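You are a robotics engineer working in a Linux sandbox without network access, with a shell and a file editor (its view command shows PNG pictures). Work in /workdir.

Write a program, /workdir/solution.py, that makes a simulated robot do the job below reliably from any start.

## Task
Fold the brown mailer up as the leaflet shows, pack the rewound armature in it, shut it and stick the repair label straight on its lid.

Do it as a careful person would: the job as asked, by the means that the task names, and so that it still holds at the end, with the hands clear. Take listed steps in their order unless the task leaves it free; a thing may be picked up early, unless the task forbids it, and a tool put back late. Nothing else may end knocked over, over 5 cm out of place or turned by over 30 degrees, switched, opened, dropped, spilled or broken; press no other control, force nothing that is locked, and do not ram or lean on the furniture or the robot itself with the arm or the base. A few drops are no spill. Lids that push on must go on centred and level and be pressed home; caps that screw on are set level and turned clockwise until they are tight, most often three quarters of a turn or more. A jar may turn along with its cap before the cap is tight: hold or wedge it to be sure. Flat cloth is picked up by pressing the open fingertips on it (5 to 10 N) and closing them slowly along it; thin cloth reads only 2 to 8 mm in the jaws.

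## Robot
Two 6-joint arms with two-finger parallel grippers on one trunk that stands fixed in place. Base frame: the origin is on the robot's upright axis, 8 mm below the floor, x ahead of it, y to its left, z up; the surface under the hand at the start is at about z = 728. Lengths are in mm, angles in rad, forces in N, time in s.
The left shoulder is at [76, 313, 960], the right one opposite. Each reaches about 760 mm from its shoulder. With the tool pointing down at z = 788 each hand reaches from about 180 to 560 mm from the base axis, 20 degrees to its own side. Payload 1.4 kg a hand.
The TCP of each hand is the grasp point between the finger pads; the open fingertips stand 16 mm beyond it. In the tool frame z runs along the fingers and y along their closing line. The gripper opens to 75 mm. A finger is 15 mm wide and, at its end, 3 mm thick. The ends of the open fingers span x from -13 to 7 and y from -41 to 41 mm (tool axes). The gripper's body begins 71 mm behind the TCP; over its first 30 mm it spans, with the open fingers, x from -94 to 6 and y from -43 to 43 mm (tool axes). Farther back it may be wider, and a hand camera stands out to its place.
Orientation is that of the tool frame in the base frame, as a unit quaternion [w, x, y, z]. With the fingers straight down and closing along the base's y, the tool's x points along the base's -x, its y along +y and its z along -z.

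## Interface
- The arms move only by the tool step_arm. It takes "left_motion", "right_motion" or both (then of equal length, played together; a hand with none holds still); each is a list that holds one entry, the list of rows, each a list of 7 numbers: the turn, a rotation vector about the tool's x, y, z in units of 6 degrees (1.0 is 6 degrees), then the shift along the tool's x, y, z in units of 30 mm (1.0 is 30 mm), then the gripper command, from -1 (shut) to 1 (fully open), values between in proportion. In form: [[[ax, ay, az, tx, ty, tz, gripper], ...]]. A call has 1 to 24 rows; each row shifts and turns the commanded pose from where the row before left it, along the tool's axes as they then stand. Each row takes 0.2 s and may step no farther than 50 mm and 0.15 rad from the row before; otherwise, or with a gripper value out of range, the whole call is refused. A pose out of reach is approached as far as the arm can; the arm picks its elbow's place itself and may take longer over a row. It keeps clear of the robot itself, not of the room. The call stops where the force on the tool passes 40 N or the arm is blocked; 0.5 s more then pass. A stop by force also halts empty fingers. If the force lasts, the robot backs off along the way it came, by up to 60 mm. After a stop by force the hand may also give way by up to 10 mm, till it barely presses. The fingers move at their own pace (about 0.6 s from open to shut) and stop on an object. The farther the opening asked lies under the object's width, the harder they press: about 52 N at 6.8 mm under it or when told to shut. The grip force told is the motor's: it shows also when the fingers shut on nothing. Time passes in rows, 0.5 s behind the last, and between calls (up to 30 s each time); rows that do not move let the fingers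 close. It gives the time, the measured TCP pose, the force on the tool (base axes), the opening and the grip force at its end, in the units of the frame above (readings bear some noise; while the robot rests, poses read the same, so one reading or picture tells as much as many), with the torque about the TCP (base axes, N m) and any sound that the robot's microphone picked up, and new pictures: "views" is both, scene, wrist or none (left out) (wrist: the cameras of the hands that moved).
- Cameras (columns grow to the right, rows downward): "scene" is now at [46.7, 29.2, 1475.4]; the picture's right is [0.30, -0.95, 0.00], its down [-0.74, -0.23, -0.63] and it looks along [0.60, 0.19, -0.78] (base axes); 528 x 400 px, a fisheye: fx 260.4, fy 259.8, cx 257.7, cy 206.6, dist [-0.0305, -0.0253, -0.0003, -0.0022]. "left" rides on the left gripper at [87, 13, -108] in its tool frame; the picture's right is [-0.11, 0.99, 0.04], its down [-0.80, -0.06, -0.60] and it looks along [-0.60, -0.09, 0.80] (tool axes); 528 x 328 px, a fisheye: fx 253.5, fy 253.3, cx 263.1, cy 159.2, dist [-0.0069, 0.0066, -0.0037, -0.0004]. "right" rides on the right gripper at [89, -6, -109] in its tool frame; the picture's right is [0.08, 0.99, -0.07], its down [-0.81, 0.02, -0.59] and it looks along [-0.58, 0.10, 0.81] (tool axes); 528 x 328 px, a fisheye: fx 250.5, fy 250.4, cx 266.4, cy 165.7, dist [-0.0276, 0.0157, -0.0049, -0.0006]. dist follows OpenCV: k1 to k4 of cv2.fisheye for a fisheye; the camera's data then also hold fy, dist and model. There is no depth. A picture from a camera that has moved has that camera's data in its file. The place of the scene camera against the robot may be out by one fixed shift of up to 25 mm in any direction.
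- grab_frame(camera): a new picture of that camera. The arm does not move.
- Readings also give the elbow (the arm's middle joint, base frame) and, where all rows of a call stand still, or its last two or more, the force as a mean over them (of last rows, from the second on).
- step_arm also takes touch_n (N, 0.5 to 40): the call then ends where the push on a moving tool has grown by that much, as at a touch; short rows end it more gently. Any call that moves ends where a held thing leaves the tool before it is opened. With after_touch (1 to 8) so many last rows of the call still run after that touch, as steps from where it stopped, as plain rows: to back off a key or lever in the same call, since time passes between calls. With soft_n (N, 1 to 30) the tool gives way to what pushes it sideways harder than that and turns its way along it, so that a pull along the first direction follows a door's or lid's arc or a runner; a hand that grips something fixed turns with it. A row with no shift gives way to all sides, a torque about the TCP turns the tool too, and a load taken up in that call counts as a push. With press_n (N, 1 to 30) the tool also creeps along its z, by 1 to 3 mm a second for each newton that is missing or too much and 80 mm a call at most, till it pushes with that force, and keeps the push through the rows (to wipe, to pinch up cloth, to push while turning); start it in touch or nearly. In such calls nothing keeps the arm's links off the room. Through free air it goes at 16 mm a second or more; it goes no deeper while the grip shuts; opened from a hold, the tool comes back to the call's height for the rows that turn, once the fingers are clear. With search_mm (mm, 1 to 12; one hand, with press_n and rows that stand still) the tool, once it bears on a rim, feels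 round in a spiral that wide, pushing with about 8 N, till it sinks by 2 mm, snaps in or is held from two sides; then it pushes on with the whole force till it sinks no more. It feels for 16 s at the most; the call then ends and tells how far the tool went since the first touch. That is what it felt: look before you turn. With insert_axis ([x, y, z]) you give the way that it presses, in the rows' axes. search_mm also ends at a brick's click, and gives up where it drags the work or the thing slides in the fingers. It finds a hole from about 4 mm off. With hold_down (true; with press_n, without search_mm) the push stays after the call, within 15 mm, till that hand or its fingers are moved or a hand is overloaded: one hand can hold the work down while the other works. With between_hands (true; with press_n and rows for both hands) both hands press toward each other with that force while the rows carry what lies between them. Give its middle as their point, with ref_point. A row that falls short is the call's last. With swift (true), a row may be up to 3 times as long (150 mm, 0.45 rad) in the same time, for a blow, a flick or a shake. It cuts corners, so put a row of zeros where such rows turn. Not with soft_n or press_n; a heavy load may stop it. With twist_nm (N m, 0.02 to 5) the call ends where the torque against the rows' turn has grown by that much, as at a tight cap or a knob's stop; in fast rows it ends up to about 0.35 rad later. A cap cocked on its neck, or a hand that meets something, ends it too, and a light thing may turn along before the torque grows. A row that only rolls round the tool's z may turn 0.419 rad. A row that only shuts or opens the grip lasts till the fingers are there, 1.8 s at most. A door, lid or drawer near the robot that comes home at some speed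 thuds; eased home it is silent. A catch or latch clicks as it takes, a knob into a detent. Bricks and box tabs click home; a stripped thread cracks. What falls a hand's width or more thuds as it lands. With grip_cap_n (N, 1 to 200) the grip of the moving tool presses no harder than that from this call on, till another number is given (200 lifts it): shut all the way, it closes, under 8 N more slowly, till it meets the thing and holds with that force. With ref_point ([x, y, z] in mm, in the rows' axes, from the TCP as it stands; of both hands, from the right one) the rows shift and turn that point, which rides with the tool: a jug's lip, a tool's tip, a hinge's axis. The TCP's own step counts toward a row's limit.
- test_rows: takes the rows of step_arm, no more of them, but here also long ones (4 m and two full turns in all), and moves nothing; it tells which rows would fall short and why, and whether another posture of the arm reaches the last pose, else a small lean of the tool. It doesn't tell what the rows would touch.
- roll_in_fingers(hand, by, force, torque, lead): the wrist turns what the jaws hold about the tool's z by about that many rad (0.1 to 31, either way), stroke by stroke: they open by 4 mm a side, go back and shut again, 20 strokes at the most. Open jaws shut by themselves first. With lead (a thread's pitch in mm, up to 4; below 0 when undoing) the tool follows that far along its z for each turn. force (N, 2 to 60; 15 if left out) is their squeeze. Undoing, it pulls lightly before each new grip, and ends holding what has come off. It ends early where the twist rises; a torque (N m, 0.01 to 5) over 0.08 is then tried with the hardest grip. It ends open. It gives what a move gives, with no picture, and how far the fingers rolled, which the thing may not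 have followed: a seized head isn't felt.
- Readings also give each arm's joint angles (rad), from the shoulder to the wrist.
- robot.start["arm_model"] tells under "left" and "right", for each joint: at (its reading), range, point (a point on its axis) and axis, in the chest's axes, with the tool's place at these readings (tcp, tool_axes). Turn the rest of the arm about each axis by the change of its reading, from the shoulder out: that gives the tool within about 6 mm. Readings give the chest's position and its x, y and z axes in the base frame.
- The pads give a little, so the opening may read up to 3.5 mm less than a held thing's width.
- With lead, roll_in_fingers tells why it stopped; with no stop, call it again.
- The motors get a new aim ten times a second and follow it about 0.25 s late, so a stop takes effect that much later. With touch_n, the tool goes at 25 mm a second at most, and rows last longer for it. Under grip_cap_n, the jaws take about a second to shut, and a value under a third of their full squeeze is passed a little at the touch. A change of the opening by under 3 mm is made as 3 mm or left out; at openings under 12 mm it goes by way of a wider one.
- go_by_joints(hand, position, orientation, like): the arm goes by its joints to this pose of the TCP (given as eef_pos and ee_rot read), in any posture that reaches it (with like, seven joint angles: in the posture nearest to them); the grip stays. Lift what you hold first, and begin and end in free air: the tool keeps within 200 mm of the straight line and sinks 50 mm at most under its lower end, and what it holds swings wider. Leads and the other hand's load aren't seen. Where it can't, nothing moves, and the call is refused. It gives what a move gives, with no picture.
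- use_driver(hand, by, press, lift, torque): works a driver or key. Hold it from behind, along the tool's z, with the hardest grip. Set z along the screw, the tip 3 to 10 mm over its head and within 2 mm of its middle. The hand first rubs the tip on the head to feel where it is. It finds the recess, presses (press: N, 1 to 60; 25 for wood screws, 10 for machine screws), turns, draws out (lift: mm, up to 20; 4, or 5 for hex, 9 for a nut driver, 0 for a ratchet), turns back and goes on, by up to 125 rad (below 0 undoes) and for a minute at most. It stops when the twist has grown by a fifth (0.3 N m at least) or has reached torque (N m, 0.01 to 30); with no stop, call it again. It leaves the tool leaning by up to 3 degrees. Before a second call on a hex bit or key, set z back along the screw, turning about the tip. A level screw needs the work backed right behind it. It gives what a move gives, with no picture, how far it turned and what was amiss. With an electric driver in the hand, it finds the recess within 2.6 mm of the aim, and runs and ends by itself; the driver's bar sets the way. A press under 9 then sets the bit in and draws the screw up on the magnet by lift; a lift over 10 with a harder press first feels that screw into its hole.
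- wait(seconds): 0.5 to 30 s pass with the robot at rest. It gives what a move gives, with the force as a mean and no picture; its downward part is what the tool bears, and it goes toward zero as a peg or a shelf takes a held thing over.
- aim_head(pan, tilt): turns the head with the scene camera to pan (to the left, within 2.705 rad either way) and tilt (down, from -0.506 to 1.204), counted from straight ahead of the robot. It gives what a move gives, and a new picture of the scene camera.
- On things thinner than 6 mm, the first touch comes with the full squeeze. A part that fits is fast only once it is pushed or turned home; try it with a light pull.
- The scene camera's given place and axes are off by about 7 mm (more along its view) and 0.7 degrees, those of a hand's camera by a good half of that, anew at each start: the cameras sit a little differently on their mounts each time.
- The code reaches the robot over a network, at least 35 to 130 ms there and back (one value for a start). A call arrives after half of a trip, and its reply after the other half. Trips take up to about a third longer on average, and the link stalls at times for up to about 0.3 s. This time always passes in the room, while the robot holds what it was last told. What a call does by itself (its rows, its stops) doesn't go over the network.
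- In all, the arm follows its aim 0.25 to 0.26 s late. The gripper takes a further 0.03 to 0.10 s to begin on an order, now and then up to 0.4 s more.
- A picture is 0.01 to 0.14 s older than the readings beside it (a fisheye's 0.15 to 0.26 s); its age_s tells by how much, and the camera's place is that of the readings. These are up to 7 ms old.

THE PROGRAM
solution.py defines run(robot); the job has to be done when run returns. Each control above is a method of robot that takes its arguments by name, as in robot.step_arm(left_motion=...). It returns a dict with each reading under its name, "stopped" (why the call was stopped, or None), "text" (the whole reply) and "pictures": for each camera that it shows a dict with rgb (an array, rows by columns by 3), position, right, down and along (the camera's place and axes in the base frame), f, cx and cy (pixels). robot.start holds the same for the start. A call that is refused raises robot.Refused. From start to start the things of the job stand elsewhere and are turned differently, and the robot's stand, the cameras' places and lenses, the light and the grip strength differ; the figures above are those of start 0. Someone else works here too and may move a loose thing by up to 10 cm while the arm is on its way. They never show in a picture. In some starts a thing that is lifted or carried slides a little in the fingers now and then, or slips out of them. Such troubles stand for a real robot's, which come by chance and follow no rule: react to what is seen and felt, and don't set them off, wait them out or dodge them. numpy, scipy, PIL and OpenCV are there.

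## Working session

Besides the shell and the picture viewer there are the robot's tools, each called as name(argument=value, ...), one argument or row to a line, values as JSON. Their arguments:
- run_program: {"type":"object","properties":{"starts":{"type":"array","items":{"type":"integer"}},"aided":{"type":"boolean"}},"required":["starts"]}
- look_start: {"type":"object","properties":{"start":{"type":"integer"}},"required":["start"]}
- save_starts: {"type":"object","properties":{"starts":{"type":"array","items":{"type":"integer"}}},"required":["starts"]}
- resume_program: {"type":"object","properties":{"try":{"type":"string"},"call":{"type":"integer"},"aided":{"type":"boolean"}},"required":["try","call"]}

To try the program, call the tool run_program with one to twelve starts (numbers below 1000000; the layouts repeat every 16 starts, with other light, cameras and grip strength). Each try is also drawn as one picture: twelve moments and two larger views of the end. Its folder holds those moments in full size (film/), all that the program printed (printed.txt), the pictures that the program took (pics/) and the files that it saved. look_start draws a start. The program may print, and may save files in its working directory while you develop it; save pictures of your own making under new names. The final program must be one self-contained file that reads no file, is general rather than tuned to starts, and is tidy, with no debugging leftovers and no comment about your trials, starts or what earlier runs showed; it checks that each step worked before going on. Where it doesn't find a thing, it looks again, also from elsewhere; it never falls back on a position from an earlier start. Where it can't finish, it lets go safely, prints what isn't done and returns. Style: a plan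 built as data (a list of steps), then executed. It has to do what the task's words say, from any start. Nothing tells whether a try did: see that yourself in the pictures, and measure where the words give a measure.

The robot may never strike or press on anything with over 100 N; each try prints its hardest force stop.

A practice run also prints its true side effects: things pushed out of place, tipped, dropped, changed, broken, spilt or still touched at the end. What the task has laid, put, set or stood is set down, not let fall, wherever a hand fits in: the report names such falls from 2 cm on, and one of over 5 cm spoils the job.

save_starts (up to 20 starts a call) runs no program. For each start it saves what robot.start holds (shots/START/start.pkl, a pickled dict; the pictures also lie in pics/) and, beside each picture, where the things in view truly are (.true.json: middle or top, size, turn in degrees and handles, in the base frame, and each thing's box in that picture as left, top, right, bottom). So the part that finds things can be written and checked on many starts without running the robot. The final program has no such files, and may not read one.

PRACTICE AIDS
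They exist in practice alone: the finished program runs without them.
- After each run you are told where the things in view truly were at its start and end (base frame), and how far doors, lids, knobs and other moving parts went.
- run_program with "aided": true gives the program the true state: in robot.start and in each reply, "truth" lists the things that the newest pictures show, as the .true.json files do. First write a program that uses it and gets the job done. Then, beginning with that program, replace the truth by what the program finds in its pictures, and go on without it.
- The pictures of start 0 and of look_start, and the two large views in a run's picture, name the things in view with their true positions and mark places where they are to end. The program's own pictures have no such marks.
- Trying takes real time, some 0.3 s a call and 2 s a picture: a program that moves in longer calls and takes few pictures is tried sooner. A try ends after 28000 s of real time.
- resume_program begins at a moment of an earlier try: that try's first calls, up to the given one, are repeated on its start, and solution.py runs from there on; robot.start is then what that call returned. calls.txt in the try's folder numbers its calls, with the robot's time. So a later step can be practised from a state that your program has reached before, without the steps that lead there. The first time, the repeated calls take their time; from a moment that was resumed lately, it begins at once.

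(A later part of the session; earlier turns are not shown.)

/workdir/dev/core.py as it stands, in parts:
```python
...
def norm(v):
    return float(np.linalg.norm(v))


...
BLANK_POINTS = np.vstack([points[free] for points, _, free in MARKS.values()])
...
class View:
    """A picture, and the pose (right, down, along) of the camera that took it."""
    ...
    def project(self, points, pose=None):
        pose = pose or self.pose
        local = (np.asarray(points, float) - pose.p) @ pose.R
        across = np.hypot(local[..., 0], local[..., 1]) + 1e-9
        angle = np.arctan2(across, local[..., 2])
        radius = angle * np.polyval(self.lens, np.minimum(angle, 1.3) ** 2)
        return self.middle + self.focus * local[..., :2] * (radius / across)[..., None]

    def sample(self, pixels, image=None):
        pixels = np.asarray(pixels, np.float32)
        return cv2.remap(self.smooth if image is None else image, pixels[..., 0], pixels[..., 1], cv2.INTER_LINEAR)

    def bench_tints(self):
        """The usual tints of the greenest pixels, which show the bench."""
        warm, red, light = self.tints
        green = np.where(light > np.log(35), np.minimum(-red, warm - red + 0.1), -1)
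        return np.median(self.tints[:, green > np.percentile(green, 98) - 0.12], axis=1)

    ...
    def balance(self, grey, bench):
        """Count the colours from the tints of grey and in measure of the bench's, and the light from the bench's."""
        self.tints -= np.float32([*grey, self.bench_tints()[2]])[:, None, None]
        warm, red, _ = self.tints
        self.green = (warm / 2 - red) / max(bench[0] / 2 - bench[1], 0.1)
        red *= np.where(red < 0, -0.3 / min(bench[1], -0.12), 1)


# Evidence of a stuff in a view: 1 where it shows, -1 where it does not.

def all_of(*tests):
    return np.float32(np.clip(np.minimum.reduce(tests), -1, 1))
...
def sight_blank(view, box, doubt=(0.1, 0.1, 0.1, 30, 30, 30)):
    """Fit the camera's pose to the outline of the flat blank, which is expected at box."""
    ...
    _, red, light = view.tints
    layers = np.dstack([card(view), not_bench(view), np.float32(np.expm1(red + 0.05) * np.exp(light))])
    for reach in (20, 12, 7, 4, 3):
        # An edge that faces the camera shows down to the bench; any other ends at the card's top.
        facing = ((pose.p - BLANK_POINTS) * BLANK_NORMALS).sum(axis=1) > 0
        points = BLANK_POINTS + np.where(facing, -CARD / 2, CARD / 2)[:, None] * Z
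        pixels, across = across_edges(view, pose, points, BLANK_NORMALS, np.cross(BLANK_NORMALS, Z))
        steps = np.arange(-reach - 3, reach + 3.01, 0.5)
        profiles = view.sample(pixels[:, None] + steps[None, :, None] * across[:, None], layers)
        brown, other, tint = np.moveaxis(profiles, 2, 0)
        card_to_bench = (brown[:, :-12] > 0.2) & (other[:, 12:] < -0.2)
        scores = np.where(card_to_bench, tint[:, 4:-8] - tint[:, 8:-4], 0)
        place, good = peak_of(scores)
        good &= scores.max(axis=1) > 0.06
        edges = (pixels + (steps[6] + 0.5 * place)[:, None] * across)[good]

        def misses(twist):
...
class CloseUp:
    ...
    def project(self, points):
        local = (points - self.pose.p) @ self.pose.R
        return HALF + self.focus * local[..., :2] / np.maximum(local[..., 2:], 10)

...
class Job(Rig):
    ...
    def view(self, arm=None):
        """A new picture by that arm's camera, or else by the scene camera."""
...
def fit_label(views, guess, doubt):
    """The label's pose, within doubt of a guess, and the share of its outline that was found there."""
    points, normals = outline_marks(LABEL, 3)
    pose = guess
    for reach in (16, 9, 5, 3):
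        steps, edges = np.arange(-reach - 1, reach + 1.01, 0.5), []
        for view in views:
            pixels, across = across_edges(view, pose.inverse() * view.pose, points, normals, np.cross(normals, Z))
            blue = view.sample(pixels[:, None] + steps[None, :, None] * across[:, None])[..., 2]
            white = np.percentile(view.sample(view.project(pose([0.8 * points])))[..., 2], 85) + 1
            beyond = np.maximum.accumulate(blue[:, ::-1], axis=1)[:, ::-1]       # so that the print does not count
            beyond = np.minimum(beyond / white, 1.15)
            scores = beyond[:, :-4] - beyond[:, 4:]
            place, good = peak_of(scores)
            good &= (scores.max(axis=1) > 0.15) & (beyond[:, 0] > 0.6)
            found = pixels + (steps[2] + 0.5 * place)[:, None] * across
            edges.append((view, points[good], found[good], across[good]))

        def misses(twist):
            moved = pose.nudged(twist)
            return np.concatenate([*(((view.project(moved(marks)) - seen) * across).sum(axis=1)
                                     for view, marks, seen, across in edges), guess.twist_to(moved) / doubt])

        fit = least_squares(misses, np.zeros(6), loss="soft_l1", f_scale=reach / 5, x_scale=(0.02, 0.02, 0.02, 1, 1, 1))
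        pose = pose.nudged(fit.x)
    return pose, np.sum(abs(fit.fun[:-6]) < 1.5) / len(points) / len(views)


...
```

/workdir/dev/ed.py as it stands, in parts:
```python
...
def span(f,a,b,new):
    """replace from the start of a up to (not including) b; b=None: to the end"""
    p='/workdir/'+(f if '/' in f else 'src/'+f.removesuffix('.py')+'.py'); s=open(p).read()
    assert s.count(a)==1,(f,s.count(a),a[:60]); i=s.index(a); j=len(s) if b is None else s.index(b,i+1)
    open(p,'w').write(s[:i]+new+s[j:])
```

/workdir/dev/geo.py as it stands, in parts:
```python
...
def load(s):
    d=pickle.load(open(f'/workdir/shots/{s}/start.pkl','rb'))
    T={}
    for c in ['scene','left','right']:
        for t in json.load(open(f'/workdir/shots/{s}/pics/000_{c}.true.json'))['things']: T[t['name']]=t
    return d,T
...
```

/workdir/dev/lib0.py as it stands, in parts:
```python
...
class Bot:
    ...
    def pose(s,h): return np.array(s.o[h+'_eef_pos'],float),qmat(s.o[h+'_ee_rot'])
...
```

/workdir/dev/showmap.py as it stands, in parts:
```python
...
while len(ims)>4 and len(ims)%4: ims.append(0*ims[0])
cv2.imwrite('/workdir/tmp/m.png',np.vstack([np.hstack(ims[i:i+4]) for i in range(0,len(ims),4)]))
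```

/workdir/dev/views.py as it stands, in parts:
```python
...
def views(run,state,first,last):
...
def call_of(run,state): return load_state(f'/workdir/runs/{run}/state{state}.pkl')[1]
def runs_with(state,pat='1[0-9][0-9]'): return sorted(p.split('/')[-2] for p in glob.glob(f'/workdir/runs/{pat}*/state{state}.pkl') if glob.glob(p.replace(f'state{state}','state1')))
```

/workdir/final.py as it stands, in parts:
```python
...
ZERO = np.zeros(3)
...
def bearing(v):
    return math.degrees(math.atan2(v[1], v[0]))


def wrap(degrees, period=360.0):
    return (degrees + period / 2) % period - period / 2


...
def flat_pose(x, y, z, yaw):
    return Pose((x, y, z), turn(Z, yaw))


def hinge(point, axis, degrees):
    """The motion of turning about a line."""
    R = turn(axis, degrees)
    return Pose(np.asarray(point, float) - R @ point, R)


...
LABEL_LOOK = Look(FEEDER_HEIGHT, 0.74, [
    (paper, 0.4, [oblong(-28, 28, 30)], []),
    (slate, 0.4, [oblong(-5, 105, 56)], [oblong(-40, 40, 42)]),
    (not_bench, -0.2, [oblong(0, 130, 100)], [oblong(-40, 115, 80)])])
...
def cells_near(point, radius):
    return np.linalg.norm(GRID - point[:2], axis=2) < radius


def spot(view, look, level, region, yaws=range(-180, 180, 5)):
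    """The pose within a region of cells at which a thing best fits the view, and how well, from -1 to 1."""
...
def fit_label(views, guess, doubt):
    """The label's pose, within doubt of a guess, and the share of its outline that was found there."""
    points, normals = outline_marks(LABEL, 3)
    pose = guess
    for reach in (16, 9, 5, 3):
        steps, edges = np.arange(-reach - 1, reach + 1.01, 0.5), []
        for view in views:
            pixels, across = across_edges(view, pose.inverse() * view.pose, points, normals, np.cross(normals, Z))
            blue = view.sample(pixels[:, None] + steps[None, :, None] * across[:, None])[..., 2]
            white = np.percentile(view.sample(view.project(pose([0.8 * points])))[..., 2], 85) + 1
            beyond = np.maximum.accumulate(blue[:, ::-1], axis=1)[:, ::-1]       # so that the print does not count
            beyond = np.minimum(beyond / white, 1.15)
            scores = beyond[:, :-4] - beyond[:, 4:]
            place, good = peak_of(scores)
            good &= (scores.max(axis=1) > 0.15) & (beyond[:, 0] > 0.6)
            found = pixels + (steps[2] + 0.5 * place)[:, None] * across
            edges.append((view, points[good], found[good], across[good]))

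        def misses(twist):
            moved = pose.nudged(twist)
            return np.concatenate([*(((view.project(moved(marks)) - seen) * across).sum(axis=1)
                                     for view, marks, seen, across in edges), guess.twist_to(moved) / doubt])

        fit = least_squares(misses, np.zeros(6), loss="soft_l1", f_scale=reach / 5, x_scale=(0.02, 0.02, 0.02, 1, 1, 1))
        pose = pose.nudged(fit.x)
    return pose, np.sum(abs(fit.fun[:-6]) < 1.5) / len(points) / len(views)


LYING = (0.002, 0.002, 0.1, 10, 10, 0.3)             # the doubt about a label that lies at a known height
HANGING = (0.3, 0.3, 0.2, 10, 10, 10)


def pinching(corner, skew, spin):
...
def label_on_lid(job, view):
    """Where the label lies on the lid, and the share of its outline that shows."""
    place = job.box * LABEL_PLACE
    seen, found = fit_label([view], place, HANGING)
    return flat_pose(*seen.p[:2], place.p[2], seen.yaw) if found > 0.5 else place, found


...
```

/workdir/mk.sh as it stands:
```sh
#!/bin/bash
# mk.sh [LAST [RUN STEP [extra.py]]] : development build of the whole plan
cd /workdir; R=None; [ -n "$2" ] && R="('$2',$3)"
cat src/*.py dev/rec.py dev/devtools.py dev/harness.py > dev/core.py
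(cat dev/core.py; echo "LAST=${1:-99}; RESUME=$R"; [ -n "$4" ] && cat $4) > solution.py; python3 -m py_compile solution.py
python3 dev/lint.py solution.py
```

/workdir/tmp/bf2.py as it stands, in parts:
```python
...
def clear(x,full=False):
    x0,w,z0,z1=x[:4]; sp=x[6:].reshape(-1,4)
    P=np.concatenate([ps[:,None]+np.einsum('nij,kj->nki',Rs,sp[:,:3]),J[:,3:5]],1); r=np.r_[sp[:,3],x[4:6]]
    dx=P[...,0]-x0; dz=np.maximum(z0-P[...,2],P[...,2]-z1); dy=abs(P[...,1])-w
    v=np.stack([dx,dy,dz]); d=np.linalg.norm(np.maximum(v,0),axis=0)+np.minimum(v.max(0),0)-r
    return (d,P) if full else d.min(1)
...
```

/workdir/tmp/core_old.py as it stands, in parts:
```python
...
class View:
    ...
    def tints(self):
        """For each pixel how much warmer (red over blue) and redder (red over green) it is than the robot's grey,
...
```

```bash
cd /workdir && cat src/e_track.py src/f_things.py
```

```text
# ---------------------------------------------------------------- following the mailer while it is folded

CORNERS = [np.array([(x, y, z) for x, y in panel.outline for z in (0, CARD)]) for panel in PANELS.values()]
EDGE_POINTS, EDGE_NORMALS, EDGE_FREE = (np.concatenate(part) for part in zip(*MARKS.values()))
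EDGE_OWNERS = np.concatenate([np.full(len(points), k) for k, (points, _, _) in enumerate(MARKS.values())])
HALF = 260                                           # half the side of the maps below, at 1 mm a cell


def panel_map():
    cells = np.full((2 * HALF, 2 * HALF), 255, np.uint8)
    for k, panel in enumerate(PANELS.values()):
        cv2.fillPoly(cells, [np.int32(np.round(panel.outline)) + HALF], k)
    return cells


PANEL_MAP = panel_map()


class CloseUp:
    """A view redrawn without the lens's bend, centred on a point, with 1 mm to a pixel at that point."""

    def __init__(self, view, point, stuff=card):
        along = unit(point - view.pose.p)
        right = unit(np.cross(view.pose.R[:, 1], along))
        self.pose = Pose(view.pose.p, np.c_[right, np.cross(along, right), along])
        self.focus = max(150.0, norm(point - view.pose.p))
        self.weight = min(1.0, 300 / self.focus)
        rows, columns = np.mgrid[-HALF:HALF, -HALF:HALF]
        pixels = view.project(self.pose(np.dstack([columns, rows, np.full(rows.shape, self.focus)])))
        self.evidence = view.sample(pixels, stuff(view))
        for corners in view.fingers:
            hidden = cv2.convexHull(np.int32(np.clip(self.project(corners), -9999, 9999)))
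            cv2.fillConvexPoly(self.evidence, hidden, 0)
        self.inner = np.float32(ndimage.minimum_filter(self.evidence, 7) > 0)
        self.shade = view.sample(pixels, np.log(view.smooth[..., :2].sum(axis=2) + 30))

    def project(self, points):
        local = (points - self.pose.p) @ self.pose.R
        return HALF + self.focus * local[..., :2] / np.maximum(local[..., 2:], 10)

    def outline_score(self, slabs):
        """How much more card than background the slabs cover."""
        mask = np.zeros(self.evidence.shape, np.uint8)
        for corners in slabs:
            cv2.fillConvexPoly(mask, cv2.convexHull(np.int32(16 * self.project(corners))), 1, shift=4)
        return cv2.mean(self.evidence, mask)[0] * cv2.countNonZero(mask)

    def edge_score(self, origins, axes):
        """How well the panels' visible edges lie on changes of shade within the card."""
        R, eye = axes[EDGE_OWNERS], self.pose.p
        points = origins[EDGE_OWNERS] + np.einsum("nij,nj->ni", R, EDGE_POINTS)
        outward, face = np.einsum("nij,nj->ni", R, EDGE_NORMALS), R[:, :, 2]
        rays = points - eye
        corner = -np.sign((rays * outward).sum(axis=1) * (rays * face).sum(axis=1))
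        points = points + (CARD / 2 * corner * EDGE_FREE)[:, None] * face
        eyes, flat_rays = np.einsum("kij,ki->kj", axes, eye - origins)[:, None], (points - eye) @ axes
        share = (CARD / 2 - eyes[..., 2]) / (flat_rays[..., 2] + 1e-9)
        x, y = (np.clip(eyes[..., k] + share * flat_rays[..., k] + HALF + 0.5, 0, 2 * HALF - 1).astype(int)
                for k in (0, 1))
        seen = ~((PANEL_MAP[y, x] == np.arange(len(axes))[:, None]) & (share > 0) & (share < 0.98)).any(axis=0)
        pixels = self.project(points[seen])
        tangents = self.project(points[seen] + np.cross(outward[seen], face[seen])) - pixels
        lengths = np.linalg.norm(tangents, axis=1) + 1e-6
        across = 1.2 * np.c_[-tangents[:, 1], tangents[:, 0]] / lengths[:, None]
        sides = np.float32([pixels + across, pixels - across])
        shade, inner = (cv2.remap(image, sides, None, cv2.INTER_LINEAR) for image in (self.shade, self.inner))
        step = (np.tanh(abs(shade[0] - shade[1]) / 0.15) - 0.25) * inner.min(axis=0)
        return float(step @ np.minimum(lengths, 1.0))


def climb(score, best, low, high, steps):
    """The values between low and high that score best: by sweeps, then by a cloud of trials that shrinks."""
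    for k in 2 * list(range(len(best))):
        trials = np.tile(best, (int((high[k] - low[k]) / steps[k]) + 2, 1))
        trials[1:, k] = np.linspace(low[k], high[k], len(trials) - 1)
        best = max(trials, key=score)
    dice, spread = np.random.default_rng(0), np.diag((0.6 * steps) ** 2)
    for _ in range(12):
        trials = dice.multivariate_normal(best, spread, 24)
        elite = np.array(sorted(trials, key=score)[-5:])
        spread = 0.6 * spread + 0.4 * (elite - best).T @ (elite - best) / len(elite)
        best = elite.mean(axis=0)
    return best


def likeness(close_ups, box, folds):
    poses = [box * pose for pose in panel_poses(folds).values()]
    slabs = [pose(corners) for pose, corners in zip(poses, CORNERS)]
    origins, axes = np.array([pose.p for pose in poses]), np.array([pose.R for pose in poses])
    return sum(view.weight * (view.outline_score(slabs) + 10 * view.edge_score(origins, axes)) for view in close_ups)


def fit_mailer(views, box, folds, ranges, reach=12.0):
    """The mailer's pose and folds that explain the views best; ranges names the creases that may have moved."""
    close_ups = [CloseUp(view, box((0, 10, 45))) for view in views]

    def unpack(x):
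        return flat_pose(x[-3], x[-2], box.p[2], x[-1]), {**folds, **dict(zip(ranges, x))}

    place, slack = vec(*box.p[:2], box.yaw), vec(reach, reach, 3 + reach / 4)
    low, high = np.array([*ranges.values(), *zip(place - slack, place + slack)]).T
    guess = np.clip(vec(*(folds.get(name, 0) for name in ranges), *place), low, high)
    steps = vec(*[3] * len(ranges), *np.maximum(slack / 12, (3, 3, 1.5)))
    return unpack(climb(lambda x: likeness(close_ups, *unpack(x)), guess, low, high, steps))


# ---------------------------------------------------------------- finding the things

CELL = 4.0
GRID = np.dstack(np.meshgrid(np.arange(0, 900, CELL), np.arange(-760, 760, CELL), indexing="ij"))
FEEDER_HEIGHT = 75.0
CORE = 18.0                                          # the armature's greatest radius


def oblong(x0, x1, half_width):
    return [(x0, half_width), (x1, half_width), (x1, -half_width), (x0, -half_width)]


LABEL = oblong(-33, 33, 35)                          # x leads from the label's foot to its head
FEEDER = oblong(-9, 109, 60)                         # in the label's frame

# How a thing looks from above: its height, the least fit that counts, and patches of
# (stuff, weight, outlines, outlines left out).
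Look = namedtuple("Look", "height least patches")
BLANK_LOOK = Look(CARD, 0.25, [(card, 1.0, [panel.outline for panel in PANELS.values()], [])])
ARMATURE_LOOK = Look(CORE, 0.61, [
    (not_bench, 0.1, [oblong(-40, 38, 13), oblong(38, 58, 7)], []),
    (not_bench, -0.4, [oblong(-95, 95, 36)], [oblong(-50, 45, 23), oblong(45, 66, 17), oblong(-80, 80, 11)]),
    (dark_grey, 0.2, [oblong(-24, 20, 10), oblong(43, 56, 5)], []),
    (copper, -0.1, [oblong(-18, 14, 10)], []),
    (copper, 0.2, [oblong(-40, -31, 9), oblong(27, 36, 9)], [])])
LABEL_LOOK = Look(FEEDER_HEIGHT, 0.74, [
    (paper, 0.4, [oblong(-28, 28, 30)], []),
    (slate, 0.4, [oblong(-5, 105, 56)], [oblong(-40, 40, 42)]),
    (not_bench, -0.2, [oblong(0, 130, 100)], [oblong(-40, 115, 80)])])


def top_view(view, image, z):
    return view.sample(view.project(np.dstack([GRID, np.full(GRID.shape[:2], z)])), image)


def paint(shape, outlines, origin):
    """A mask of the outlines on a grid of cells whose first one lies at origin."""
    mask = np.zeros(shape, np.uint8)
    for outline in outlines:
        cv2.fillPoly(mask, [np.int32(16 * (np.array(outline)[:, :2] - origin)[:, ::-1] / CELL)], 1, shift=4)
    return mask


def cells_near(point, radius):
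    return np.linalg.norm(GRID - point[:2], axis=2) < radius


def spot(view, look, level, region, yaws=range(-180, 180, 5)):
    """The pose within a region of cells at which a thing best fits the view, and how well, from -1 to 1."""
    height, _, patches = look
    half = int(max(norm(corner) for patch in patches for outline in patch[2] for corner in outline) / CELL) + 1
    seen = np.ones(view.rgb.shape[:2], np.float32)
    for corners in view.links + view.fingers:
        cv2.fillConvexPoly(seen, cv2.convexHull(np.int32(view.project(corners))), 0)
    maps = {stuff: np.pad(top_view(view, seen * stuff(view), level + height), half) for stuff, *_ in patches}
    found = []
    for yaw in yaws:
        scores = np.where(region, 0.0, -2.0)
        for stuff, weight, *outlines in patches:
            inside, left_out = (paint([2 * half + 1] * 2, [outline @ turn(Z, -yaw)[:2, :2] for outline in part],
                                      -half * CELL) for part in outlines)
            mask = np.float32(inside > left_out)
            scores = scores + cv2.matchTemplate(maps[stuff], mask, cv2.TM_CCORR) * weight / mask.sum()
        cell = np.unravel_index(scores.argmax(), scores.shape)
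        found.append((flat_pose(*GRID[cell], level, yaw), scores[cell]))
    return max(found, key=lambda item: item[1])


def depth_within(region):
    """For each cell how far inside the region it lies; less than 0 outside."""
    return CELL * (ndimage.distance_transform_edt(region) - ndimage.distance_transform_edt(~region))


class Bench:
    """Where the bench is, and how far each place on it is from the things that are not to be touched."""

    def __init__(self, view, box, armature, label):
        self.level = box.p[2]
        green = ndimage.binary_opening(top_view(view, not_bench(view), self.level) < -0.3, iterations=2)
        loose = self.cover([box(corners[::2]) for corners in CORNERS] + [laid(armature, oblong(-80, 80, 25))])
        free = ndimage.binary_closing(green | ndimage.binary_dilation(loose, iterations=5), iterations=4)
        parts = ndimage.label(free)[0]
        top = self.cover([cv2.convexHull(np.float32(GRID[green & (parts == np.median(parts[loose]))]))[:, 0]])
        self.support = depth_within(top) - 14                      # the bench's side has the same colour
        standing = ndimage.binary_opening(top & ~free, iterations=5)
        standing |= self.cover([laid(label, FEEDER), laid(label, LABEL)])
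        self.clearance = depth_within(~standing)

    def room_for(self, poses):
        """How far a hand at these poses keeps from the things that stand on the bench."""
        points = np.vstack([pose(HAND_HULL) for pose in poses])
        low = points[:, 2] < self.level + FEEDER_HEIGHT + 20
        return self.least(self.clearance, points[low]) if low.any() else np.inf

    @staticmethod
    def cover(outlines):
        return paint(GRID.shape[:2], outlines, GRID[0, 0]) > 0

    @staticmethod
    def least(field, points):
        cells = (np.atleast_2d(points)[:, :2] - GRID[0, 0]) / CELL
        return ndimage.map_coordinates(field, cells.T, order=1, mode="nearest").min()


def laid(pose, outline):
    return pose([(x, y, 0) for x, y in outline])
```

```bash
cd /workdir && for f in views labfits again rec twice; do echo "--- $f"; cat dev/$f.py; done; sed -n 1,40p dev/devtools.py | cut -c1-220; nproc
```

```text
--- views
# the program's views of a logged run, rebuilt with the present colour balance: views(run, state) -> job, L, {call: view}
import sys,glob,collections; sys.path.insert(0,'/workdir/dev')
from core import *
from geo import log
def views(run,state,first,last):
    L=log(run); job,_=load_state(f'/workdir/runs/{run}/state{state}.pkl'); seen=collections.defaultdict(list); out={}
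    for i,(nm,kw,o,tag) in enumerate(L[:last+1]):
        if nm!='grab_frame' or tag and i<first: continue
        c=kw['camera']; v=View(o['pictures'][c]); seen[c].append(v.bench_tints()[:2]); b=np.median(seen[c],axis=0)
        if c=='scene': green=b-v.foot_tints()[:2]
        if i<first: continue
        r=[x[2] for x in L[:i] if 'left_eef_pos' in x[2]][-1]
        for a in job.arms: a.read(r)
        v.balance(b-green,green); v.brown=np.median(getattr(job,'card_seen',{}).get(c,[.41])); v.name=c; out[i]=v
        if c=='scene': v.pose=job.head*v.told; v.links=job.left.links()+job.right.links()
        else: a=getattr(job,c); v.pose=mounted(a.pose,a.reading.inverse()*v.told,a.errors['camera']); v.fingers=a.fingers()
    return job,L,out
def call_of(run,state): return load_state(f'/workdir/runs/{run}/state{state}.pkl')[1]
def runs_with(state,pat='1[0-9][0-9]'): return sorted(p.split('/')[-2] for p in glob.glob(f'/workdir/runs/{pat}*/state{state}.pkl') if glob.glob(p.replace(f'state{state}','state1')))
--- labfits
# collects the label fits of logged runs with the truth -> tmp/labfits.pkl
import sys,os,io,glob,contextlib; sys.path.insert(0,'/workdir/dev')
from views import *
out=[]
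for run in runs_with(20):
    if run<'107': continue
    a,b,c=(call_of(run,k) for k in(17,18,20)); job,L,V=views(run,20,a,c); T={}; left=[]
    for i in range(c+1):
        T.update({t['name']:t for t in L[i][2].get('truth') or []})
        if i not in V or L[i][3]: continue
        t=T['repair label']; true=job.dev*flat_pose(*t['centre'],t['yaw']+90)
        if i<b and V[i].name=='right' and L[i-1][0]!='grab_frame' and t['tilt']<2: out.append((run,'lying',[V[i]],true,t['tilt'],job.level))
        if i>b and V[i].name=='left':
            left.append(V[i])
            if len(left)%2==0 and len(left)>2: out.append((run,'stuck' if i>call_of(run,19) else 'hang',left[-2:],true,t['tilt'],job.level))
pickle.dump(out,open('/workdir/tmp/labfits.pkl','wb')); print(len(out))
--- again
# again(run, state=None) -> job whose robot replays the log (from the call of that state)
import sys; sys.path.insert(0,'/workdir/dev')
import core
from core import *
from geo import log
def again(run,state=None):
    L=log(run)
    class Robot:
        class Refused(Exception): pass
        start=L[0][2]; n=0; tag=''; truth={}
        def __getattr__(s,name):
            def g(**kw):
                s.n+=1; assert L[s.n][0]==name,(s.n,name); o=L[s.n][2]; s.truth.update({t['name']:t for t in o.get('truth') or []}); return o
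            return g
    r=Robot()
    if state is None: return Job(r),L
    job,r.n=load_state(f'/workdir/runs/{run}/state{state}.pkl'); job.robot=r; job.__dict__={**Job(r).__dict__,**job.__dict__}
    for x in L[:r.n+1]: r.truth.update({t['name']:t for t in x[2].get('truth') or []})
    if job.bench_tints is None:
        for x in L[:r.n+1]:
            if x[0]=='grab_frame' and not x[3]:
                c=x[1]['camera']; v=View(x[2]['pictures'][c]); job.bench_seen[c].append(v.bench_tints()[:2])
                if c=='scene': job.bench_tints=np.median(job.bench_seen[c],axis=0)-v.foot_tints()[:2]
    return job,L
--- rec
import pickle as _pk
class Rec:
    """development wrapper: logs every call and reply"""
    def __init__(s,r):
        s._r=r; s.start=r.start; s.Refused=r.Refused; s.n=0; s.tag=''; s.truth={}
        s.f=open('log.pkl','wb'); _pk.dump(('start',{},r.start,''),s.f); s.f.flush()
    def __getattr__(s,name):
        f=getattr(s._r,name)
        def g(**kw):
            s.n+=1
            o=f(**kw); s.truth.update({t['name']:t for t in o.get('truth') or []}); _pk.dump((name,kw,o,s.tag),s.f); s.f.flush(); return o
        return g
--- twice
TRIES=2
import sys, pickle, re, traceback
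np.set_printoptions(precision=1, suppress=True, linewidth=200)
def note(*a):
    print(re.sub(r' +',' ',' '.join(f'{x:.1f}' if isinstance(x,float) else str(x) for x in a)).replace('[ ','['),flush=True,end=' | ')
def dev_start(robot):
    sys.stdout=open('out.txt','w',buffering=1)
    return Rec(robot)
SHORT={'front wall':'F','back wall':'B','lid':'lid','tuck flap':'tuck'}
for s_ in ('left','right'):
    for a_,b_ in (('outer wall','o'),('wall top','t'),('inner wall','i'),('front ear','fe'),('back ear','be'),('lid wing','w')): SHORT[s_+' '+a_]=s_[0].upper()+b_
_SEEN={}; _ALL={}
def truth(rig,cams=('scene',),tag='',show=True):
    T={}; rig.robot.tag=tag
    for c in cams:
        for t in rig.robot.grab_frame(camera=c).get('truth',[]): T[t['name']]=t
    rig.robot.tag=''
    m=T.get('brown mailer')
    for n,sg in (('front',-1),('back',1)):
        w=T.get(f'brown mailer {n} wall')
        if w and not m:
            yaw=bearing(sg*vec(*w['axis'])); m={'centre':w['pivot']-sg*46.4*turn(Z,yaw)[:,1],'yaw':yaw,'tilt':0}
    ang={SHORT[n[13:]]:int(t['now']) for n,t in T.items() if 'now' in t}
    box=flat_pose(m['centre'][0],m['centre'][1],m['centre'][2]-1.4,m['yaw']) if m else None
    snd=re.findall(r'^.*(?:sound|heard).*$',rig.heard,re.M); rig.heard=''
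    if m: ang['box']=tuple(int(v) for v in (*m['centre'],m['yaw'],m['tilt']))
    if show:
        new={k:v for k,v in sorted(ang.items()) if np.abs(np.subtract(v,_SEEN.get(k,0))).max()>1}; _SEEN.update(new)
        note(f'#{rig.robot.n}',tag,' '.join(f'{k}={v}' for k,v in new.items()),*snd)
    _ALL.update(ang); ang=dict(_ALL)
    return box,ang,T
def dev_rig(robot,start):
    robot=dev_start(robot); rig=Rig(robot); errs,p,yaw=pickle.load(open(f'/workdir/cal/{start}.pkl','rb'))
    for a,e in zip(rig.arms,errs): a.errors=e; a.read(robot.start); rig.rebase(a)
    rig.box=flat_pose(*p,yaw); return rig
def AT(rig,p,R,F=ZERO,gap=None): return Aim(rig.box*Pose(p,R),rig.box.R@vec(*F),gap)
def where(rig,a): return f"{a.name[0]} {(rig.box.inverse()*a.pose).p} F{rig.box.R.T@a.push()}"
import os
def mark(rig,name):
    st=[{k:v for k,v in a.__dict__.items()} for a in rig.arms]
    def enc(v):
2
```

```bash
cd /workdir && cat > tmp/e.py <<'EOF'
import sys; sys.path.insert(0,'dev'); from ed import *
sub('d_vision','''        warm, red, _ = self.tints
        self.green = (warm / 2 - red)''','''        self.restore_clipped(bench)
        warm, red, _ = self.tints
        self.green = (warm / 2 - red)''')
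sub('d_vision','''

# Evidence of a stuff''','''
    def restore_clipped(self, bench):
        """Overexposure pales the colours. What is not white is card where red is clipped, bench where only green is."""
        warm, red, light = self.tints
        full_red, full_green, full_blue = np.moveaxis(self.smooth > (249, 249, 242), 2, 0)
        coloured = ~full_blue & (light + (red - bench[1]) - (warm - bench[0]) < 0.5)
        np.maximum(warm, 0.4, out=warm, where=coloured & full_red)
        np.maximum(red, 0.1, out=red, where=coloured & full_red)
        np.minimum(red, bench[1], out=red, where=coloured & full_green & ~full_red)


# Evidence of a stuff''')
EOF
python3 tmp/e.py; ./mk.sh 99 "" "" dev/twice.py
cat > dev/gain.py <<'EOF'
# offline: how the fits fare when the hands' pictures are brightened till the bench's green reads LEVEL
import sys; sys.path.insert(0,'/workdir/dev')
import core, views as W
from views import *
_init=View.__init__; LEVEL=[0]
def init(s,p):
    _init(s,p)
    if LEVEL[0] and p['rgb'].shape[0]<390: _init(s,{**p,'rgb':np.uint8(np.clip(p['rgb']*(LEVEL[0]/(np.exp(s.bench_tints()[2])-4)),0,255))})
View.__init__=init
_log=W.log; _C={}
def cached(r):
    if r not in _C: _C.clear(); _C[r]=_log(r)
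    return _C[r]
W.log=cached
_rc=View.restore_clipped
def variants(levels=((0,0),(0,1),(215,0),(215,1),(245,0),(245,1))):
    for l,on in levels:
        LEVEL[0]=l; View.restore_clipped=_rc if on else lambda *a:None; yield l,on
if __name__=='__main__':
    for run in runs_with(5,'127')[:4]:
        a,b=call_of(run,4),call_of(run,5); base=None; print(run,end=' ')
        for l,on in variants():
            job,L,V=views(run,5,a,b); vs=[v for v in V.values() if v.name!='scene'][::3]
            S=[sight_blank(v,job.box) for v in vs]; base=base or S
            if not l and not on: print('card',np.median([np.median(v.sample(v.project(job.box([0.4*BLANK_POINTS[::8]])),np.dstack(v.tints))[0],axis=0) for v in vs],axis=0).round(2).tolist())
            print(f'  {l},{on}: found {np.mean([s.found for s in S]):.2f} min {min(s.found for s in S):.2f} off {np.median([norm(s.pose.p-t.pose.p) for s,t in zip(S,base)]):.1f}/{max(norm(s.pose.p-t.pose.p) for s,t in zip(S,base)):.1f}',end=';')
        print()
EOF
time python3 dev/gain.py
```

```text
127_start141 card [0.38999998569488525, 0.17000000178813934, -0.07000000029802322]
  0,0: found 0.45 min 0.33 off 0.0/0.0;  0,1: found 0.45 min 0.33 off 0.0/0.0;  215,0: found 0.45 min 0.33 off 0.3/0.5;  215,1: found 0.44 min 0.33 off 0.3/2.7;  245,0: found 0.41 min 0.29 off 0.9/6.3;  245,1: found 0.42 min 0.32 off 1.3/2.4;
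127_start56 card [0.38999998569488525, 0.1899999976158142, 0.029999999329447746]
  0,0: found 0.52 min 0.42 off 0.0/0.0;  0,1: found 0.52 min 0.42 off 0.0/0.0;  215,0: found 0.53 min 0.42 off 0.5/0.9;  215,1: found 0.51 min 0.37 off 0.6/2.9;  245,0: found 0.43 min 0.11 off 1.6/6.1;  245,1: found 0.47 min 0.38 off 1.7/6.7;
127_start60 card [0.2800000011920929, 0.12999999523162842, -0.019999999552965164]
  0,0: found 0.54 min 0.46 off 0.0/0.0;  0,1: found 0.54 min 0.46 off 0.0/0.0;  215,0: found 0.49 min 0.06 off 0.3/1.3;  215,1: found 0.51 min 0.31 off 0.3/1.4;  245,0: found 0.35 min 0.04 off 1.3/5.9;  245,1: found 0.46 min 0.11 off 1.2/7.1;
127_start65 card [0.41999998688697815, 0.14000000059604645, 0.23999999463558197]
  0,0: found 0.49 min 0.39 off 0.0/0.0;  0,1: found 0.49 min 0.39 off 0.0/0.0;  215,0: found 0.17 min 0.08 off 5.8/25.1;  215,1: found 0.46 min 0.35 off 1.1/1.8;  245,0: found 0.09 min 0.02 off 10.3/25.4;  245,1: found 0.37 min 0.24 off 1.9/10.8;
real	0m15.275s
user	0m14.215s
sys	0m0.674s
```

```bash
cd /workdir && cat > tmp/g2.py <<'EOF'
import sys; sys.path.insert(0,'/workdir/dev')
import gain; from gain import *
def mk(W_,R_,li,gb):
    def f(self,bench):
        warm, red, light = self.tints
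        full_red, full_green, full_blue = np.moveaxis(self.smooth > (249, 249, 242), 2, 0)
        blue=light+red-warm
        coloured = ~full_blue & (blue - bench[1] + bench[0] < 0.6)
        np.maximum(warm, W_, out=warm, where=coloured & full_red)
        np.maximum(red, R_, out=red, where=coloured & full_red)
        if gb: np.minimum(red, bench[1], out=red, where=coloured & full_green & ~full_red)
        if li: np.maximum(light, blue+warm-red, out=light)
    return f
cfg=[(.4,.1,0,1),(.4,.15,0,1),(.4,.15,1,1),(.4,.15,0,0),(.4,.05,0,1),(.4,.05,0,0)]
R={}
for run in runs_with(5,'127')[:7]:
    a,b=call_of(run,4),call_of(run,5); LEVEL[0]=0; View.restore_clipped=lambda *a:None
    def go():
        job,L,V=views(run,5,a,b); return [sight_blank(v,job.box) for v in [v for v in V.values() if v.name!='scene'][::3]]
    base=go()
    for l in (215,245):
        for c in cfg:
            LEVEL[0]=l; View.restore_clipped=mk(*c)
            R.setdefault((l,c),[]).extend((s.found,norm(s.pose(150*Z)-t.pose(150*Z))) for s,t in zip(go(),base))
for k,v in R.items(): v=np.array(v); print(k,f'found {v[:,0].mean():.2f} {(v[:,0]<.3).sum()} off',np.percentile(v[:,1],(50,90,100)))
EOF
time python3 tmp/g2.py
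```

```text
(215, (0.4, 0.1, 0, 1)) found 0.49 1 off [0.3 1.1 5.1]
(215, (0.4, 0.15, 0, 1)) found 0.49 2 off [0.5 1.4 4.9]
(215, (0.4, 0.15, 1, 1)) found 0.49 2 off [0.6 1.7 4.8]
(215, (0.4, 0.15, 0, 0)) found 0.49 2 off [0.4 1.2 5.6]
(215, (0.4, 0.05, 0, 1)) found 0.49 0 off [0.4 1.2 5.6]
(215, (0.4, 0.05, 0, 0)) found 0.50 1 off [0.3 1.1 5.9]
(245, (0.4, 0.1, 0, 1)) found 0.45 5 off [0.7 1.9 8.2]
(245, (0.4, 0.15, 0, 1)) found 0.45 6 off [1.1 1.9 7.8]
(245, (0.4, 0.15, 1, 1)) found 0.44 6 off [1.2 2.2 7.6]
(245, (0.4, 0.15, 0, 0)) found 0.46 7 off [0.7 2.1 7.4]
(245, (0.4, 0.05, 0, 1)) found 0.45 5 off [0.9 1.9 6.6]
(245, (0.4, 0.05, 0, 0)) found 0.47 7 off [0.9 1.8 6.3]
real	0m54.539s
user	0m53.574s
sys	0m0.840s
```

```bash
cd /workdir && sed -i 's/(warm - bench\[0\]) < 0.5)/(warm - bench[0]) < 0.6)/' src/d_vision.py && ./mk.sh 99 "" "" dev/twice.py && cat > tmp/g3.py <<'EOF'
import sys; sys.path.insert(0,'/workdir/dev')
import gain; from gain import *
out=[]
for run in runs_with(20,'127'):
  a,b,m,c=(call_of(run,k) for k in(17,18,19,20))
  for l in (0,190,215,245):
    LEVEL[0]=l; job,L,V=views(run,20,a,c); T={}; left=[]
    for i in range(c+1):
        T.update({t['name']:t for t in L[i][2].get('truth') or []})
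        if i not in V or L[i][3]: continue
        t=T['repair label']; true=job.dev*flat_pose(*t['centre'],t['yaw']+90)
        if i<b and V[i].name=='right' and L[i-1][0]!='grab_frame' and t['tilt']<2: out.append((run,l,i,'lying',[V[i]],true,t['tilt'],job.level))
        if i>b and V[i].name=='left':
            left.append(V[i])
            if len(left)==6: out.append((run,l,i,'hang',left[-2:],true,t['tilt'],job.level))
    out.append((run,l,c,'stuck',left[-1:],true,t['tilt'],job.level))
pickle.dump(out,open('/workdir/tmp/labgain.pkl','wb')); print(len(out))
EOF
time python3 tmp/g3.py; cat > tmp/g4.py <<'EOF'
import sys; sys.path.insert(0,'/workdir/dev')
from views import *
D=pickle.load(open('/workdir/tmp/labgain.pkl','rb')); R={}
for run,l,i,kind,vs,true,tilt,level in D:
    g=true*flat_pose(2,-2,0,2)
    if kind=='hang': g=g*hinge(ZERO,Y,tilt)
    p,f=fit_label(vs,g,LYING if kind=='lying' else HANGING)
    sc=spot(vs[0],LABEL_LOOK,level,cells_near(true.p,30),[true.yaw])[1] if kind=='lying' else 0
    R.setdefault((kind,l),[]).append((f,norm((p.p-true.p)[:2]),wrap(true.yaw-bearing(p.R[:,1])+90),sc))
np.set_printoptions(precision=1)
for k,v in sorted(R.items()): v=np.array(v)[:10]; print(k,np.int32(100*v[:,0]),np.int32(v[:,1].round()),np.int32(v[:,2].round()),np.int32(100*v[:,3]) if k[0]=='lying' else '')
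EOF
python3 tmp/g4.py
```

```text
140
('hang', 0) [79 85 75 70 83 84 86 87 84 85] [3 3 7 3 3 3 3 3 4 4] [-1  1  2  1  0  1  1  0  1  2] 
('hang', 190) [78 81 73 73 83 81 86 80 84 83] [3 3 8 4 3 3 3 4 5 5] [-2  1  1  0  0  0  0  0  0  1] 
('hang', 215) [77 68 71 59 78 80 82 79 79 77] [3 3 8 3 3 3 4 4 5 6] [-2  0  1  0 -1  0  0  0  0  1] 
('hang', 245) [74 45 58 28 69 78 78 73 68 64] [ 4  5  7 10  3  4  4  4  5  7] [ -2   4  -1 -16  -1   0   0  -1  -1  -3] 
('lying', 0) [100 100 100 100 100 100 100 100 100 100] [3 4 4 5 1 2 3 1 3 2] [-1 -1  0  0  0  1  1 -1  0 -1] [85 85 84 84 87 86 86 68 86 86]
('lying', 190) [100 100  97  98 100  95  95 100  97 100] [3 4 4 5 1 2 3 1 2 1] [-1 -1  0  0  0  1  1 -1  0 -1] [85 84 84 84 88 84 83 69 86 85]
('lying', 215) [100 100  95  95  98  95  95 100  95 100] [2 4 4 5 0 2 3 1 2 1] [-1 -1  0  0  0  1  1 -1  0 -1] [83 83 83 83 87 84 83 69 85 84]
('lying', 245) [ 98  98  94  95  97  95  95 100  95  98] [2 3 5 5 1 2 3 1 2 1] [-1 -1  0  0  0  1  1 -1  0 -1] [68 68 69 69 73 65 66 56 68 72]
('stuck', 0) [100 100 100 100 100 100 100 100 100 100] [2 0 2 1 3 1 1 5 2 2] [-1  1  0  0  0  0  0  0 -1  0] 
('stuck', 190) [100  98 100 100 100 100 100 100 100 100] [2 2 4 5 4 3 3 7 4 5] [-1  1  0  1  0  0 -1  0 -1  0] 
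('stuck', 215) [100  62 100  20 100 100 100 100  76  67] [ 4  8  6 22  5  3  4  8  6 33] [-1 12  0  8  0  0 -1  0  0 -4] 
('stuck', 245) [100  34  92  30 100 100 100 100  66   3] [ 5 37 24 32  6  4  5  9 28 72] [-1  7  3 10  0  0 -1  0 -3  7] 
real	0m41.700s
user	0m38.822s
sys	0m2.423s
```

```bash
cd /workdir && cat > tmp/g5.py <<'EOF'
import sys,inspect as I; sys.path.insert(0,'/workdir/dev')
import core
from views import *
D=pickle.load(open('/workdir/tmp/labgain.pkl','rb'))
src=I.getsource(core.fit_label)
for thr,doubt in (('0.15',(0.3,0.3,0.2,10,10,0.7)),('(0.06 if view.overexposed else 0.15)',(0.3,0.3,0.2,10,10,0.7))):
    exec(src.replace('> 0.15','> '+thr),core.__dict__); R={}
    for run,l,i,kind,vs,true,tilt,level in D:
        if kind=='lying' or l==190 or (kind=='hang' and thr=='0.15'): continue
        for v in vs: v.overexposed=True
        g=true*flat_pose(2,-2,0,2)
        if kind=='hang': g=g*hinge(ZERO,Y,tilt)
        p,f=core.fit_label(vs,g,doubt if kind=='stuck' else HANGING)
        R.setdefault((kind,l),[]).append((f,norm((p.p-true.p)[:2]),wrap(true.yaw-bearing(p.R[:,1])+90)))
    print(thr)
    for k,v in sorted(R.items()): v=np.array(v)[:10]; print(k,np.int32(100*v[:,0]),np.int32(v[:,1].round()),np.int32(v[:,2].round()))
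ims=[d[4][0].rgb[::-1,::-1,::-1] for d in D if d[3]=='stuck' and d[1] in(215,245)]
cv2.imwrite('/workdir/tmp/m.png',cv2.resize(np.vstack([np.hstack([ims[2*k+j] for k in (0,1,3,9)]) for j in (0,1)]),None,fx=.6,fy=.6,interpolation=cv2.INTER_AREA))
EOF
python3 tmp/g5.py
```

```text
0.15
('stuck', 0) [100 100 100 100 100 100 100 100 100 100] [1 2 1 1 3 1 1 5 1 1] [-1  1  0  0  0  0  0  0 -1  0]
('stuck', 215) [100  93 100  20 100 100 100 100  61 100] [ 2  1  4 12  4  2  3  7  2  4] [ -1   1   0   7   0   0  -1   0 -18   0]
('stuck', 245) [100  32  92  30 100 100 100  66  60  10] [ 3 10 23 20  5  2  4  8  3 44] [ -1   0   3   3   0   0   0 -22 -18  15]
(0.06 if view.overexposed else 0.15)
('hang', 0) [80 85 74 70 85 84 86 87 85 86] [3 3 7 3 3 3 3 3 4 4] [-1  1  2  1  0  1  1  0  1  2]
('hang', 215) [80 80 73 70 82 80 85 77 83 82] [3 4 8 4 3 3 3 4 5 5] [-2  0  1  0 -1  0  0  0  0  1]
('hang', 245) [77 67 68 35 75 79 80 77 47 76] [4 3 8 9 3 4 4 4 5 6] [ -2   0   1 -13  -1   0   0  -1  -9   0]
('stuck', 0) [100 100 100 100 100 100 100 100 100 100] [1 2 1 1 3 1 1 5 1 1] [-1  1  0  0  0  0  0  0 -1  0]
('stuck', 215) [100  56 100  63 100 100 100 100  64 100] [ 2  5  4 10  4  2  3  7  2  4] [ -1  12   0  11   0   0  -1   0 -19   0]
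('stuck', 245) [100  93  93  38 100 100 100  64  61  58] [ 3 19 23 20  5  2  3 26  8  7] [ -1   4   3  -8   0   0   0  -3 -11   9]
```

View /workdir/tmp/m.png

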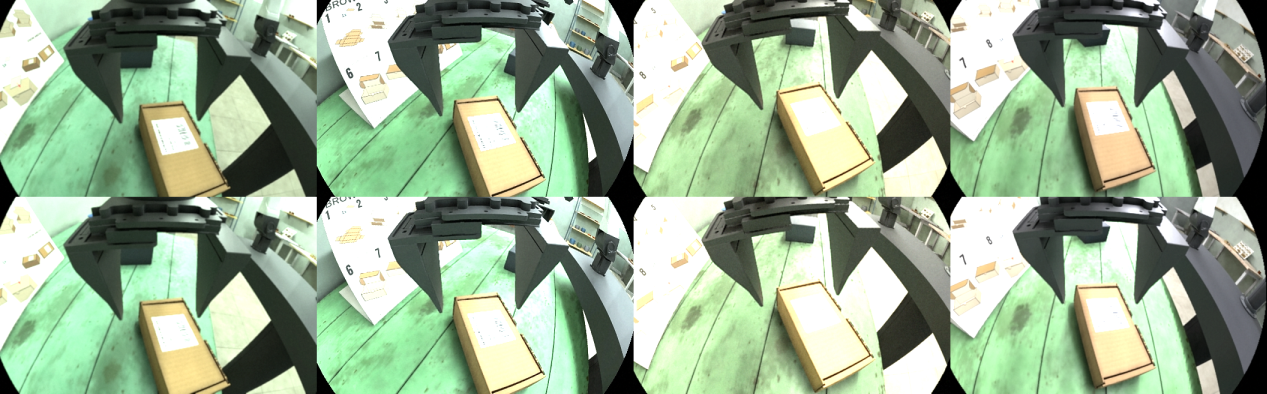

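```bash
cd /workdir && cat > tmp/g5.py <<'EOF'
import sys,inspect as I; sys.path.insert(0,'/workdir/dev')
import core
from views import *
D=pickle.load(open('/workdir/tmp/labgain.pkl','rb'))
src=I.getsource(core.fit_label)
old='* across[:, None])[..., 2]'; assert old in src
for img,doubt in (('view.smooth[..., 2] * np.float32(np.clip(1.3 - view.green, 0.6, 1))',(0.3,0.3,0.2,10,10,1)),('view.smooth[..., 2] * np.float32(np.clip(1.3 - np.maximum(view.green, 1.5 * view.tints[0]), 0.6, 1))',(0.3,0.3,0.2,10,10,1))):
    exec(src.replace(old,'* across[:, None], '+img+')'),core.__dict__); R={}
    for run,l,i,kind,vs,true,tilt,level in D:
        if l==190: continue
        g=true*flat_pose(2,-2,0,2)
        if kind=='hang': g=g*hinge(ZERO,Y,tilt)
        p,f=core.fit_label(vs,g,doubt if kind=='stuck' else HANGING if kind=='hang' else LYING)
        R.setdefault((kind,l),[]).append((f,norm((p.p-true.p)[:2]),wrap(true.yaw-bearing(p.R[:,1])+90)))
    print(img)
    for k,v in sorted(R.items()): v=np.array(v)[:10]; print(k,np.int32(100*v[:,0]),np.int32(v[:,1].round()),np.int32(v[:,2].round()))
EOF
python3 tmp/g5.py
```

```text
view.smooth[..., 2] * np.float32(np.clip(1.3 - view.green, 0.6, 1))
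('hang', 0) [82 85 75 75 86 84 86 87 84 85] [3 3 8 3 3 3 3 4 4 4] [-1  1  2  1  0  0  1  0  0  2]
('hang', 215) [77 83 72 75 82 83 85 77 82 84] [3 4 8 4 3 3 4 5 5 5] [-2  0  1  0 -1  0  0  0 -1  1]
('hang', 245) [77 53 72 44 70 81 83 76 37 42] [3 7 9 4 4 3 4 5 6 6] [ -2  -5   1  -3  -2   0   0   0 -13 -10]
('lying', 0) [100 100 100 100 100 100 100 100 100 100] [3 4 4 5 1 2 3 1 3 2] [-1 -1  0  0  0  1  1 -1  0 -1]
('lying', 215) [100 100  95  95  98  95  95 100  96 100] [2 4 5 5 0 2 3 1 2 1] [-1 -1  0  0  0  1  1 -1  0 -1]
('lying', 245) [ 98  98  95  95  97  95  95 100  95  98] [2 3 5 5 1 2 3 1 2 1] [-1 -1  0  0  0  1  1 -1  0 -1]
('stuck', 0) [100 100 100 100 100 100 100 100 100 100] [1 1 1 1 3 1 1 6 2 1] [-1  1  0  0  0  0  0  0 -1  0]
('stuck', 215) [100 100 100 100 100 100 100 100 100  87] [2 2 1 3 4 1 1 6 4 4] [ 0  1  0  1  0  0  0  0 -1  0]
('stuck', 245) [100  40 100  63 100 100 100 100  62  62] [ 3 10  3 21  5  1  2  6 33 30] [ -1   0   0 -31   0   0  -1   0  -9 -11]
view.smooth[..., 2] * np.float32(np.clip(1.3 - np.maximum(view.green, 1.5 * view.tints[0]), 0.6, 1))
('hang', 0) [82 85 76 73 84 84 86 87 84 85] [3 4 8 3 2 3 3 4 5 5] [-2  0  2  1 -1  0  0  0  0  2]
('hang', 215) [78 86 75 79 83 82 85 78 82 87] [3 4 8 4 3 4 4 5 5 6] [-2  0  1  0  0  0  0  0  0  1]
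('hang', 245) [77 70 76 59 78 82 83 77 84 82] [4 4 9 4 3 3 4 5 5 6] [-2  0  1 -1 -1  0  0  0 -1  1]
('lying', 0) [100 100 100 100 100 100 100 100 100 100] [3 4 4 5 1 2 3 1 3 2] [-1 -1  0  0  0  1  1 -1  0 -1]
('lying', 215) [100 100  95  95  98  95  95 100  96 100] [2 4 5 5 0 2 3 1 2 1] [-1 -1  0  0  0  1  1 -1  0 -1]
('lying', 245) [ 98  98  95  95  97  95  95 100  95  98] [2 3 5 5 1 2 3 1 2 1] [-1 -1  0  0  0  1  1 -1  0 -1]
('stuck', 0) [100 100 100 100  98 100 100 100 100 100] [3 0 2 1 5 1 1 6 3 2] [-1  1  0  0  0  0  0  0  0  0]
('stuck', 215) [ 98 100 100 100 100 100 100 100 100 100] [4 1 2 3 2 0 1 6 2 3] [ 0  1  0  1  0  0  0  0 -1  0]
('stuck', 245) [ 98 100 100  64 100 100 100 100 100 100] [ 2  1  3 23  3  1  2  6  4  4] [-1  1  0  4 -1  0 -1  0 -1  0]
```

```bash
cd /workdir && cat > tmp/e.py <<'EOF'
import sys; sys.path.insert(0,'dev'); from ed import *
span('m_label','            blue = view.sample(pixels','            scores = beyond','''            white = np.percentile(view.sample(view.project(pose([0.8 * points])))[..., 2], 85) + 1
            colour = np.maximum(view.green, 1.5 * view.tints[0])
            whiteness = np.float32(np.minimum(view.smooth[..., 2] / white, np.clip(1.3 - colour, 0.55, 1.15)))
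            profiles = view.sample(pixels[:, None] + steps[None, :, None] * across[:, None], whiteness)
            beyond = np.maximum.accumulate(profiles[:, ::-1], axis=1)[:, ::-1]   # so that the print does not count
''')
sub('m_label','''HANGING = (0.3, 0.3, 0.2, 10, 10, 10)
''','''HANGING = (0.3, 0.3, 0.2, 10, 10, 10)
STUCK = (0.3, 0.3, 0.2, 10, 10, 1.5)
''')
sub('m_label','fit_label([view], place, HANGING)','fit_label([view], place, STUCK)')
EOF
python3 tmp/e.py; ./mk.sh 99 "" "" dev/twice.py; sed -i "s/LYING if kind=='lying' else HANGING/LYING if kind=='lying' else STUCK if kind=='stuck' else HANGING/" tmp/g4.py; python3 tmp/g4.py
```

```text
('hang', 0) [80 85 74 70 86 84 86 87 83 85] [3 3 7 3 3 3 3 4 4 4] [-1  1  2  1  0  1  1  0  1  2] 
('hang', 190) [75 82 73 75 85 82 86 81 83 85] [3 3 8 4 3 3 4 4 5 5] [-1  1  2  1  0  0  1  0  0  2] 
('hang', 215) [74 85 73 75 82 81 85 77 83 85] [3 4 8 4 3 3 4 5 5 5] [-2  1  2  1  0  0  0  0  0  2] 
('hang', 245) [76 68 71 58 77 79 82 76 81 79] [4 3 9 3 4 3 4 5 5 6] [-2  0  1 -1  0  0  0  0  0  1] 
('lying', 0) [100 100 100 100 100 100 100 100 100 100] [3 4 4 5 1 2 3 1 3 2] [-1 -1  0  0  0  1  1 -1  0 -1] [85 85 84 84 87 86 86 68 86 86]
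('lying', 190) [100 100  97  98 100  97  95 100  98 100] [3 4 4 5 1 2 3 1 2 1] [-1 -1  0  0  0  1  1 -1  0 -1] [85 84 84 84 88 84 83 69 86 85]
('lying', 215) [100 100  95  94  98  95  95 100  96 100] [2 4 5 5 0 2 3 1 2 1] [-1 -1  0  0  0  1  1 -1  0 -1] [83 83 83 83 87 84 83 69 85 84]
('lying', 245) [ 98  98  95  95  97  95  95 100  95  98] [2 3 5 6 1 2 3 1 2 1] [-1 -1  0  0  0  1  1 -1  0 -1] [68 68 69 69 73 65 66 56 68 72]
('stuck', 0) [100 100 100 100 100 100 100 100 100 100] [1 1 1 1 3 1 1 5 2 1] [-1  1  0  0  0  0  0  0 -1  0] 
('stuck', 190) [ 97 100  98  87 100 100 100 100 100 100] [ 3  1  1 14  2  1  1  5  1  2] [ 0  1  0  4  0  0 -1  0 -1  0] 
('stuck', 215) [100  98 100 100 100 100 100  66 100 100] [ 3  1  1  2  2  0  1 30  1  1] [ 0  1  0  1  0  0  0 -4 -1  0] 
('stuck', 245) [100  63 100  46 100 100 100  64 100 100] [ 1  7  2 32  3  0  1 27  3  4] [-1 12  0 16 -1  0 -1 -3 -1  0] 
```

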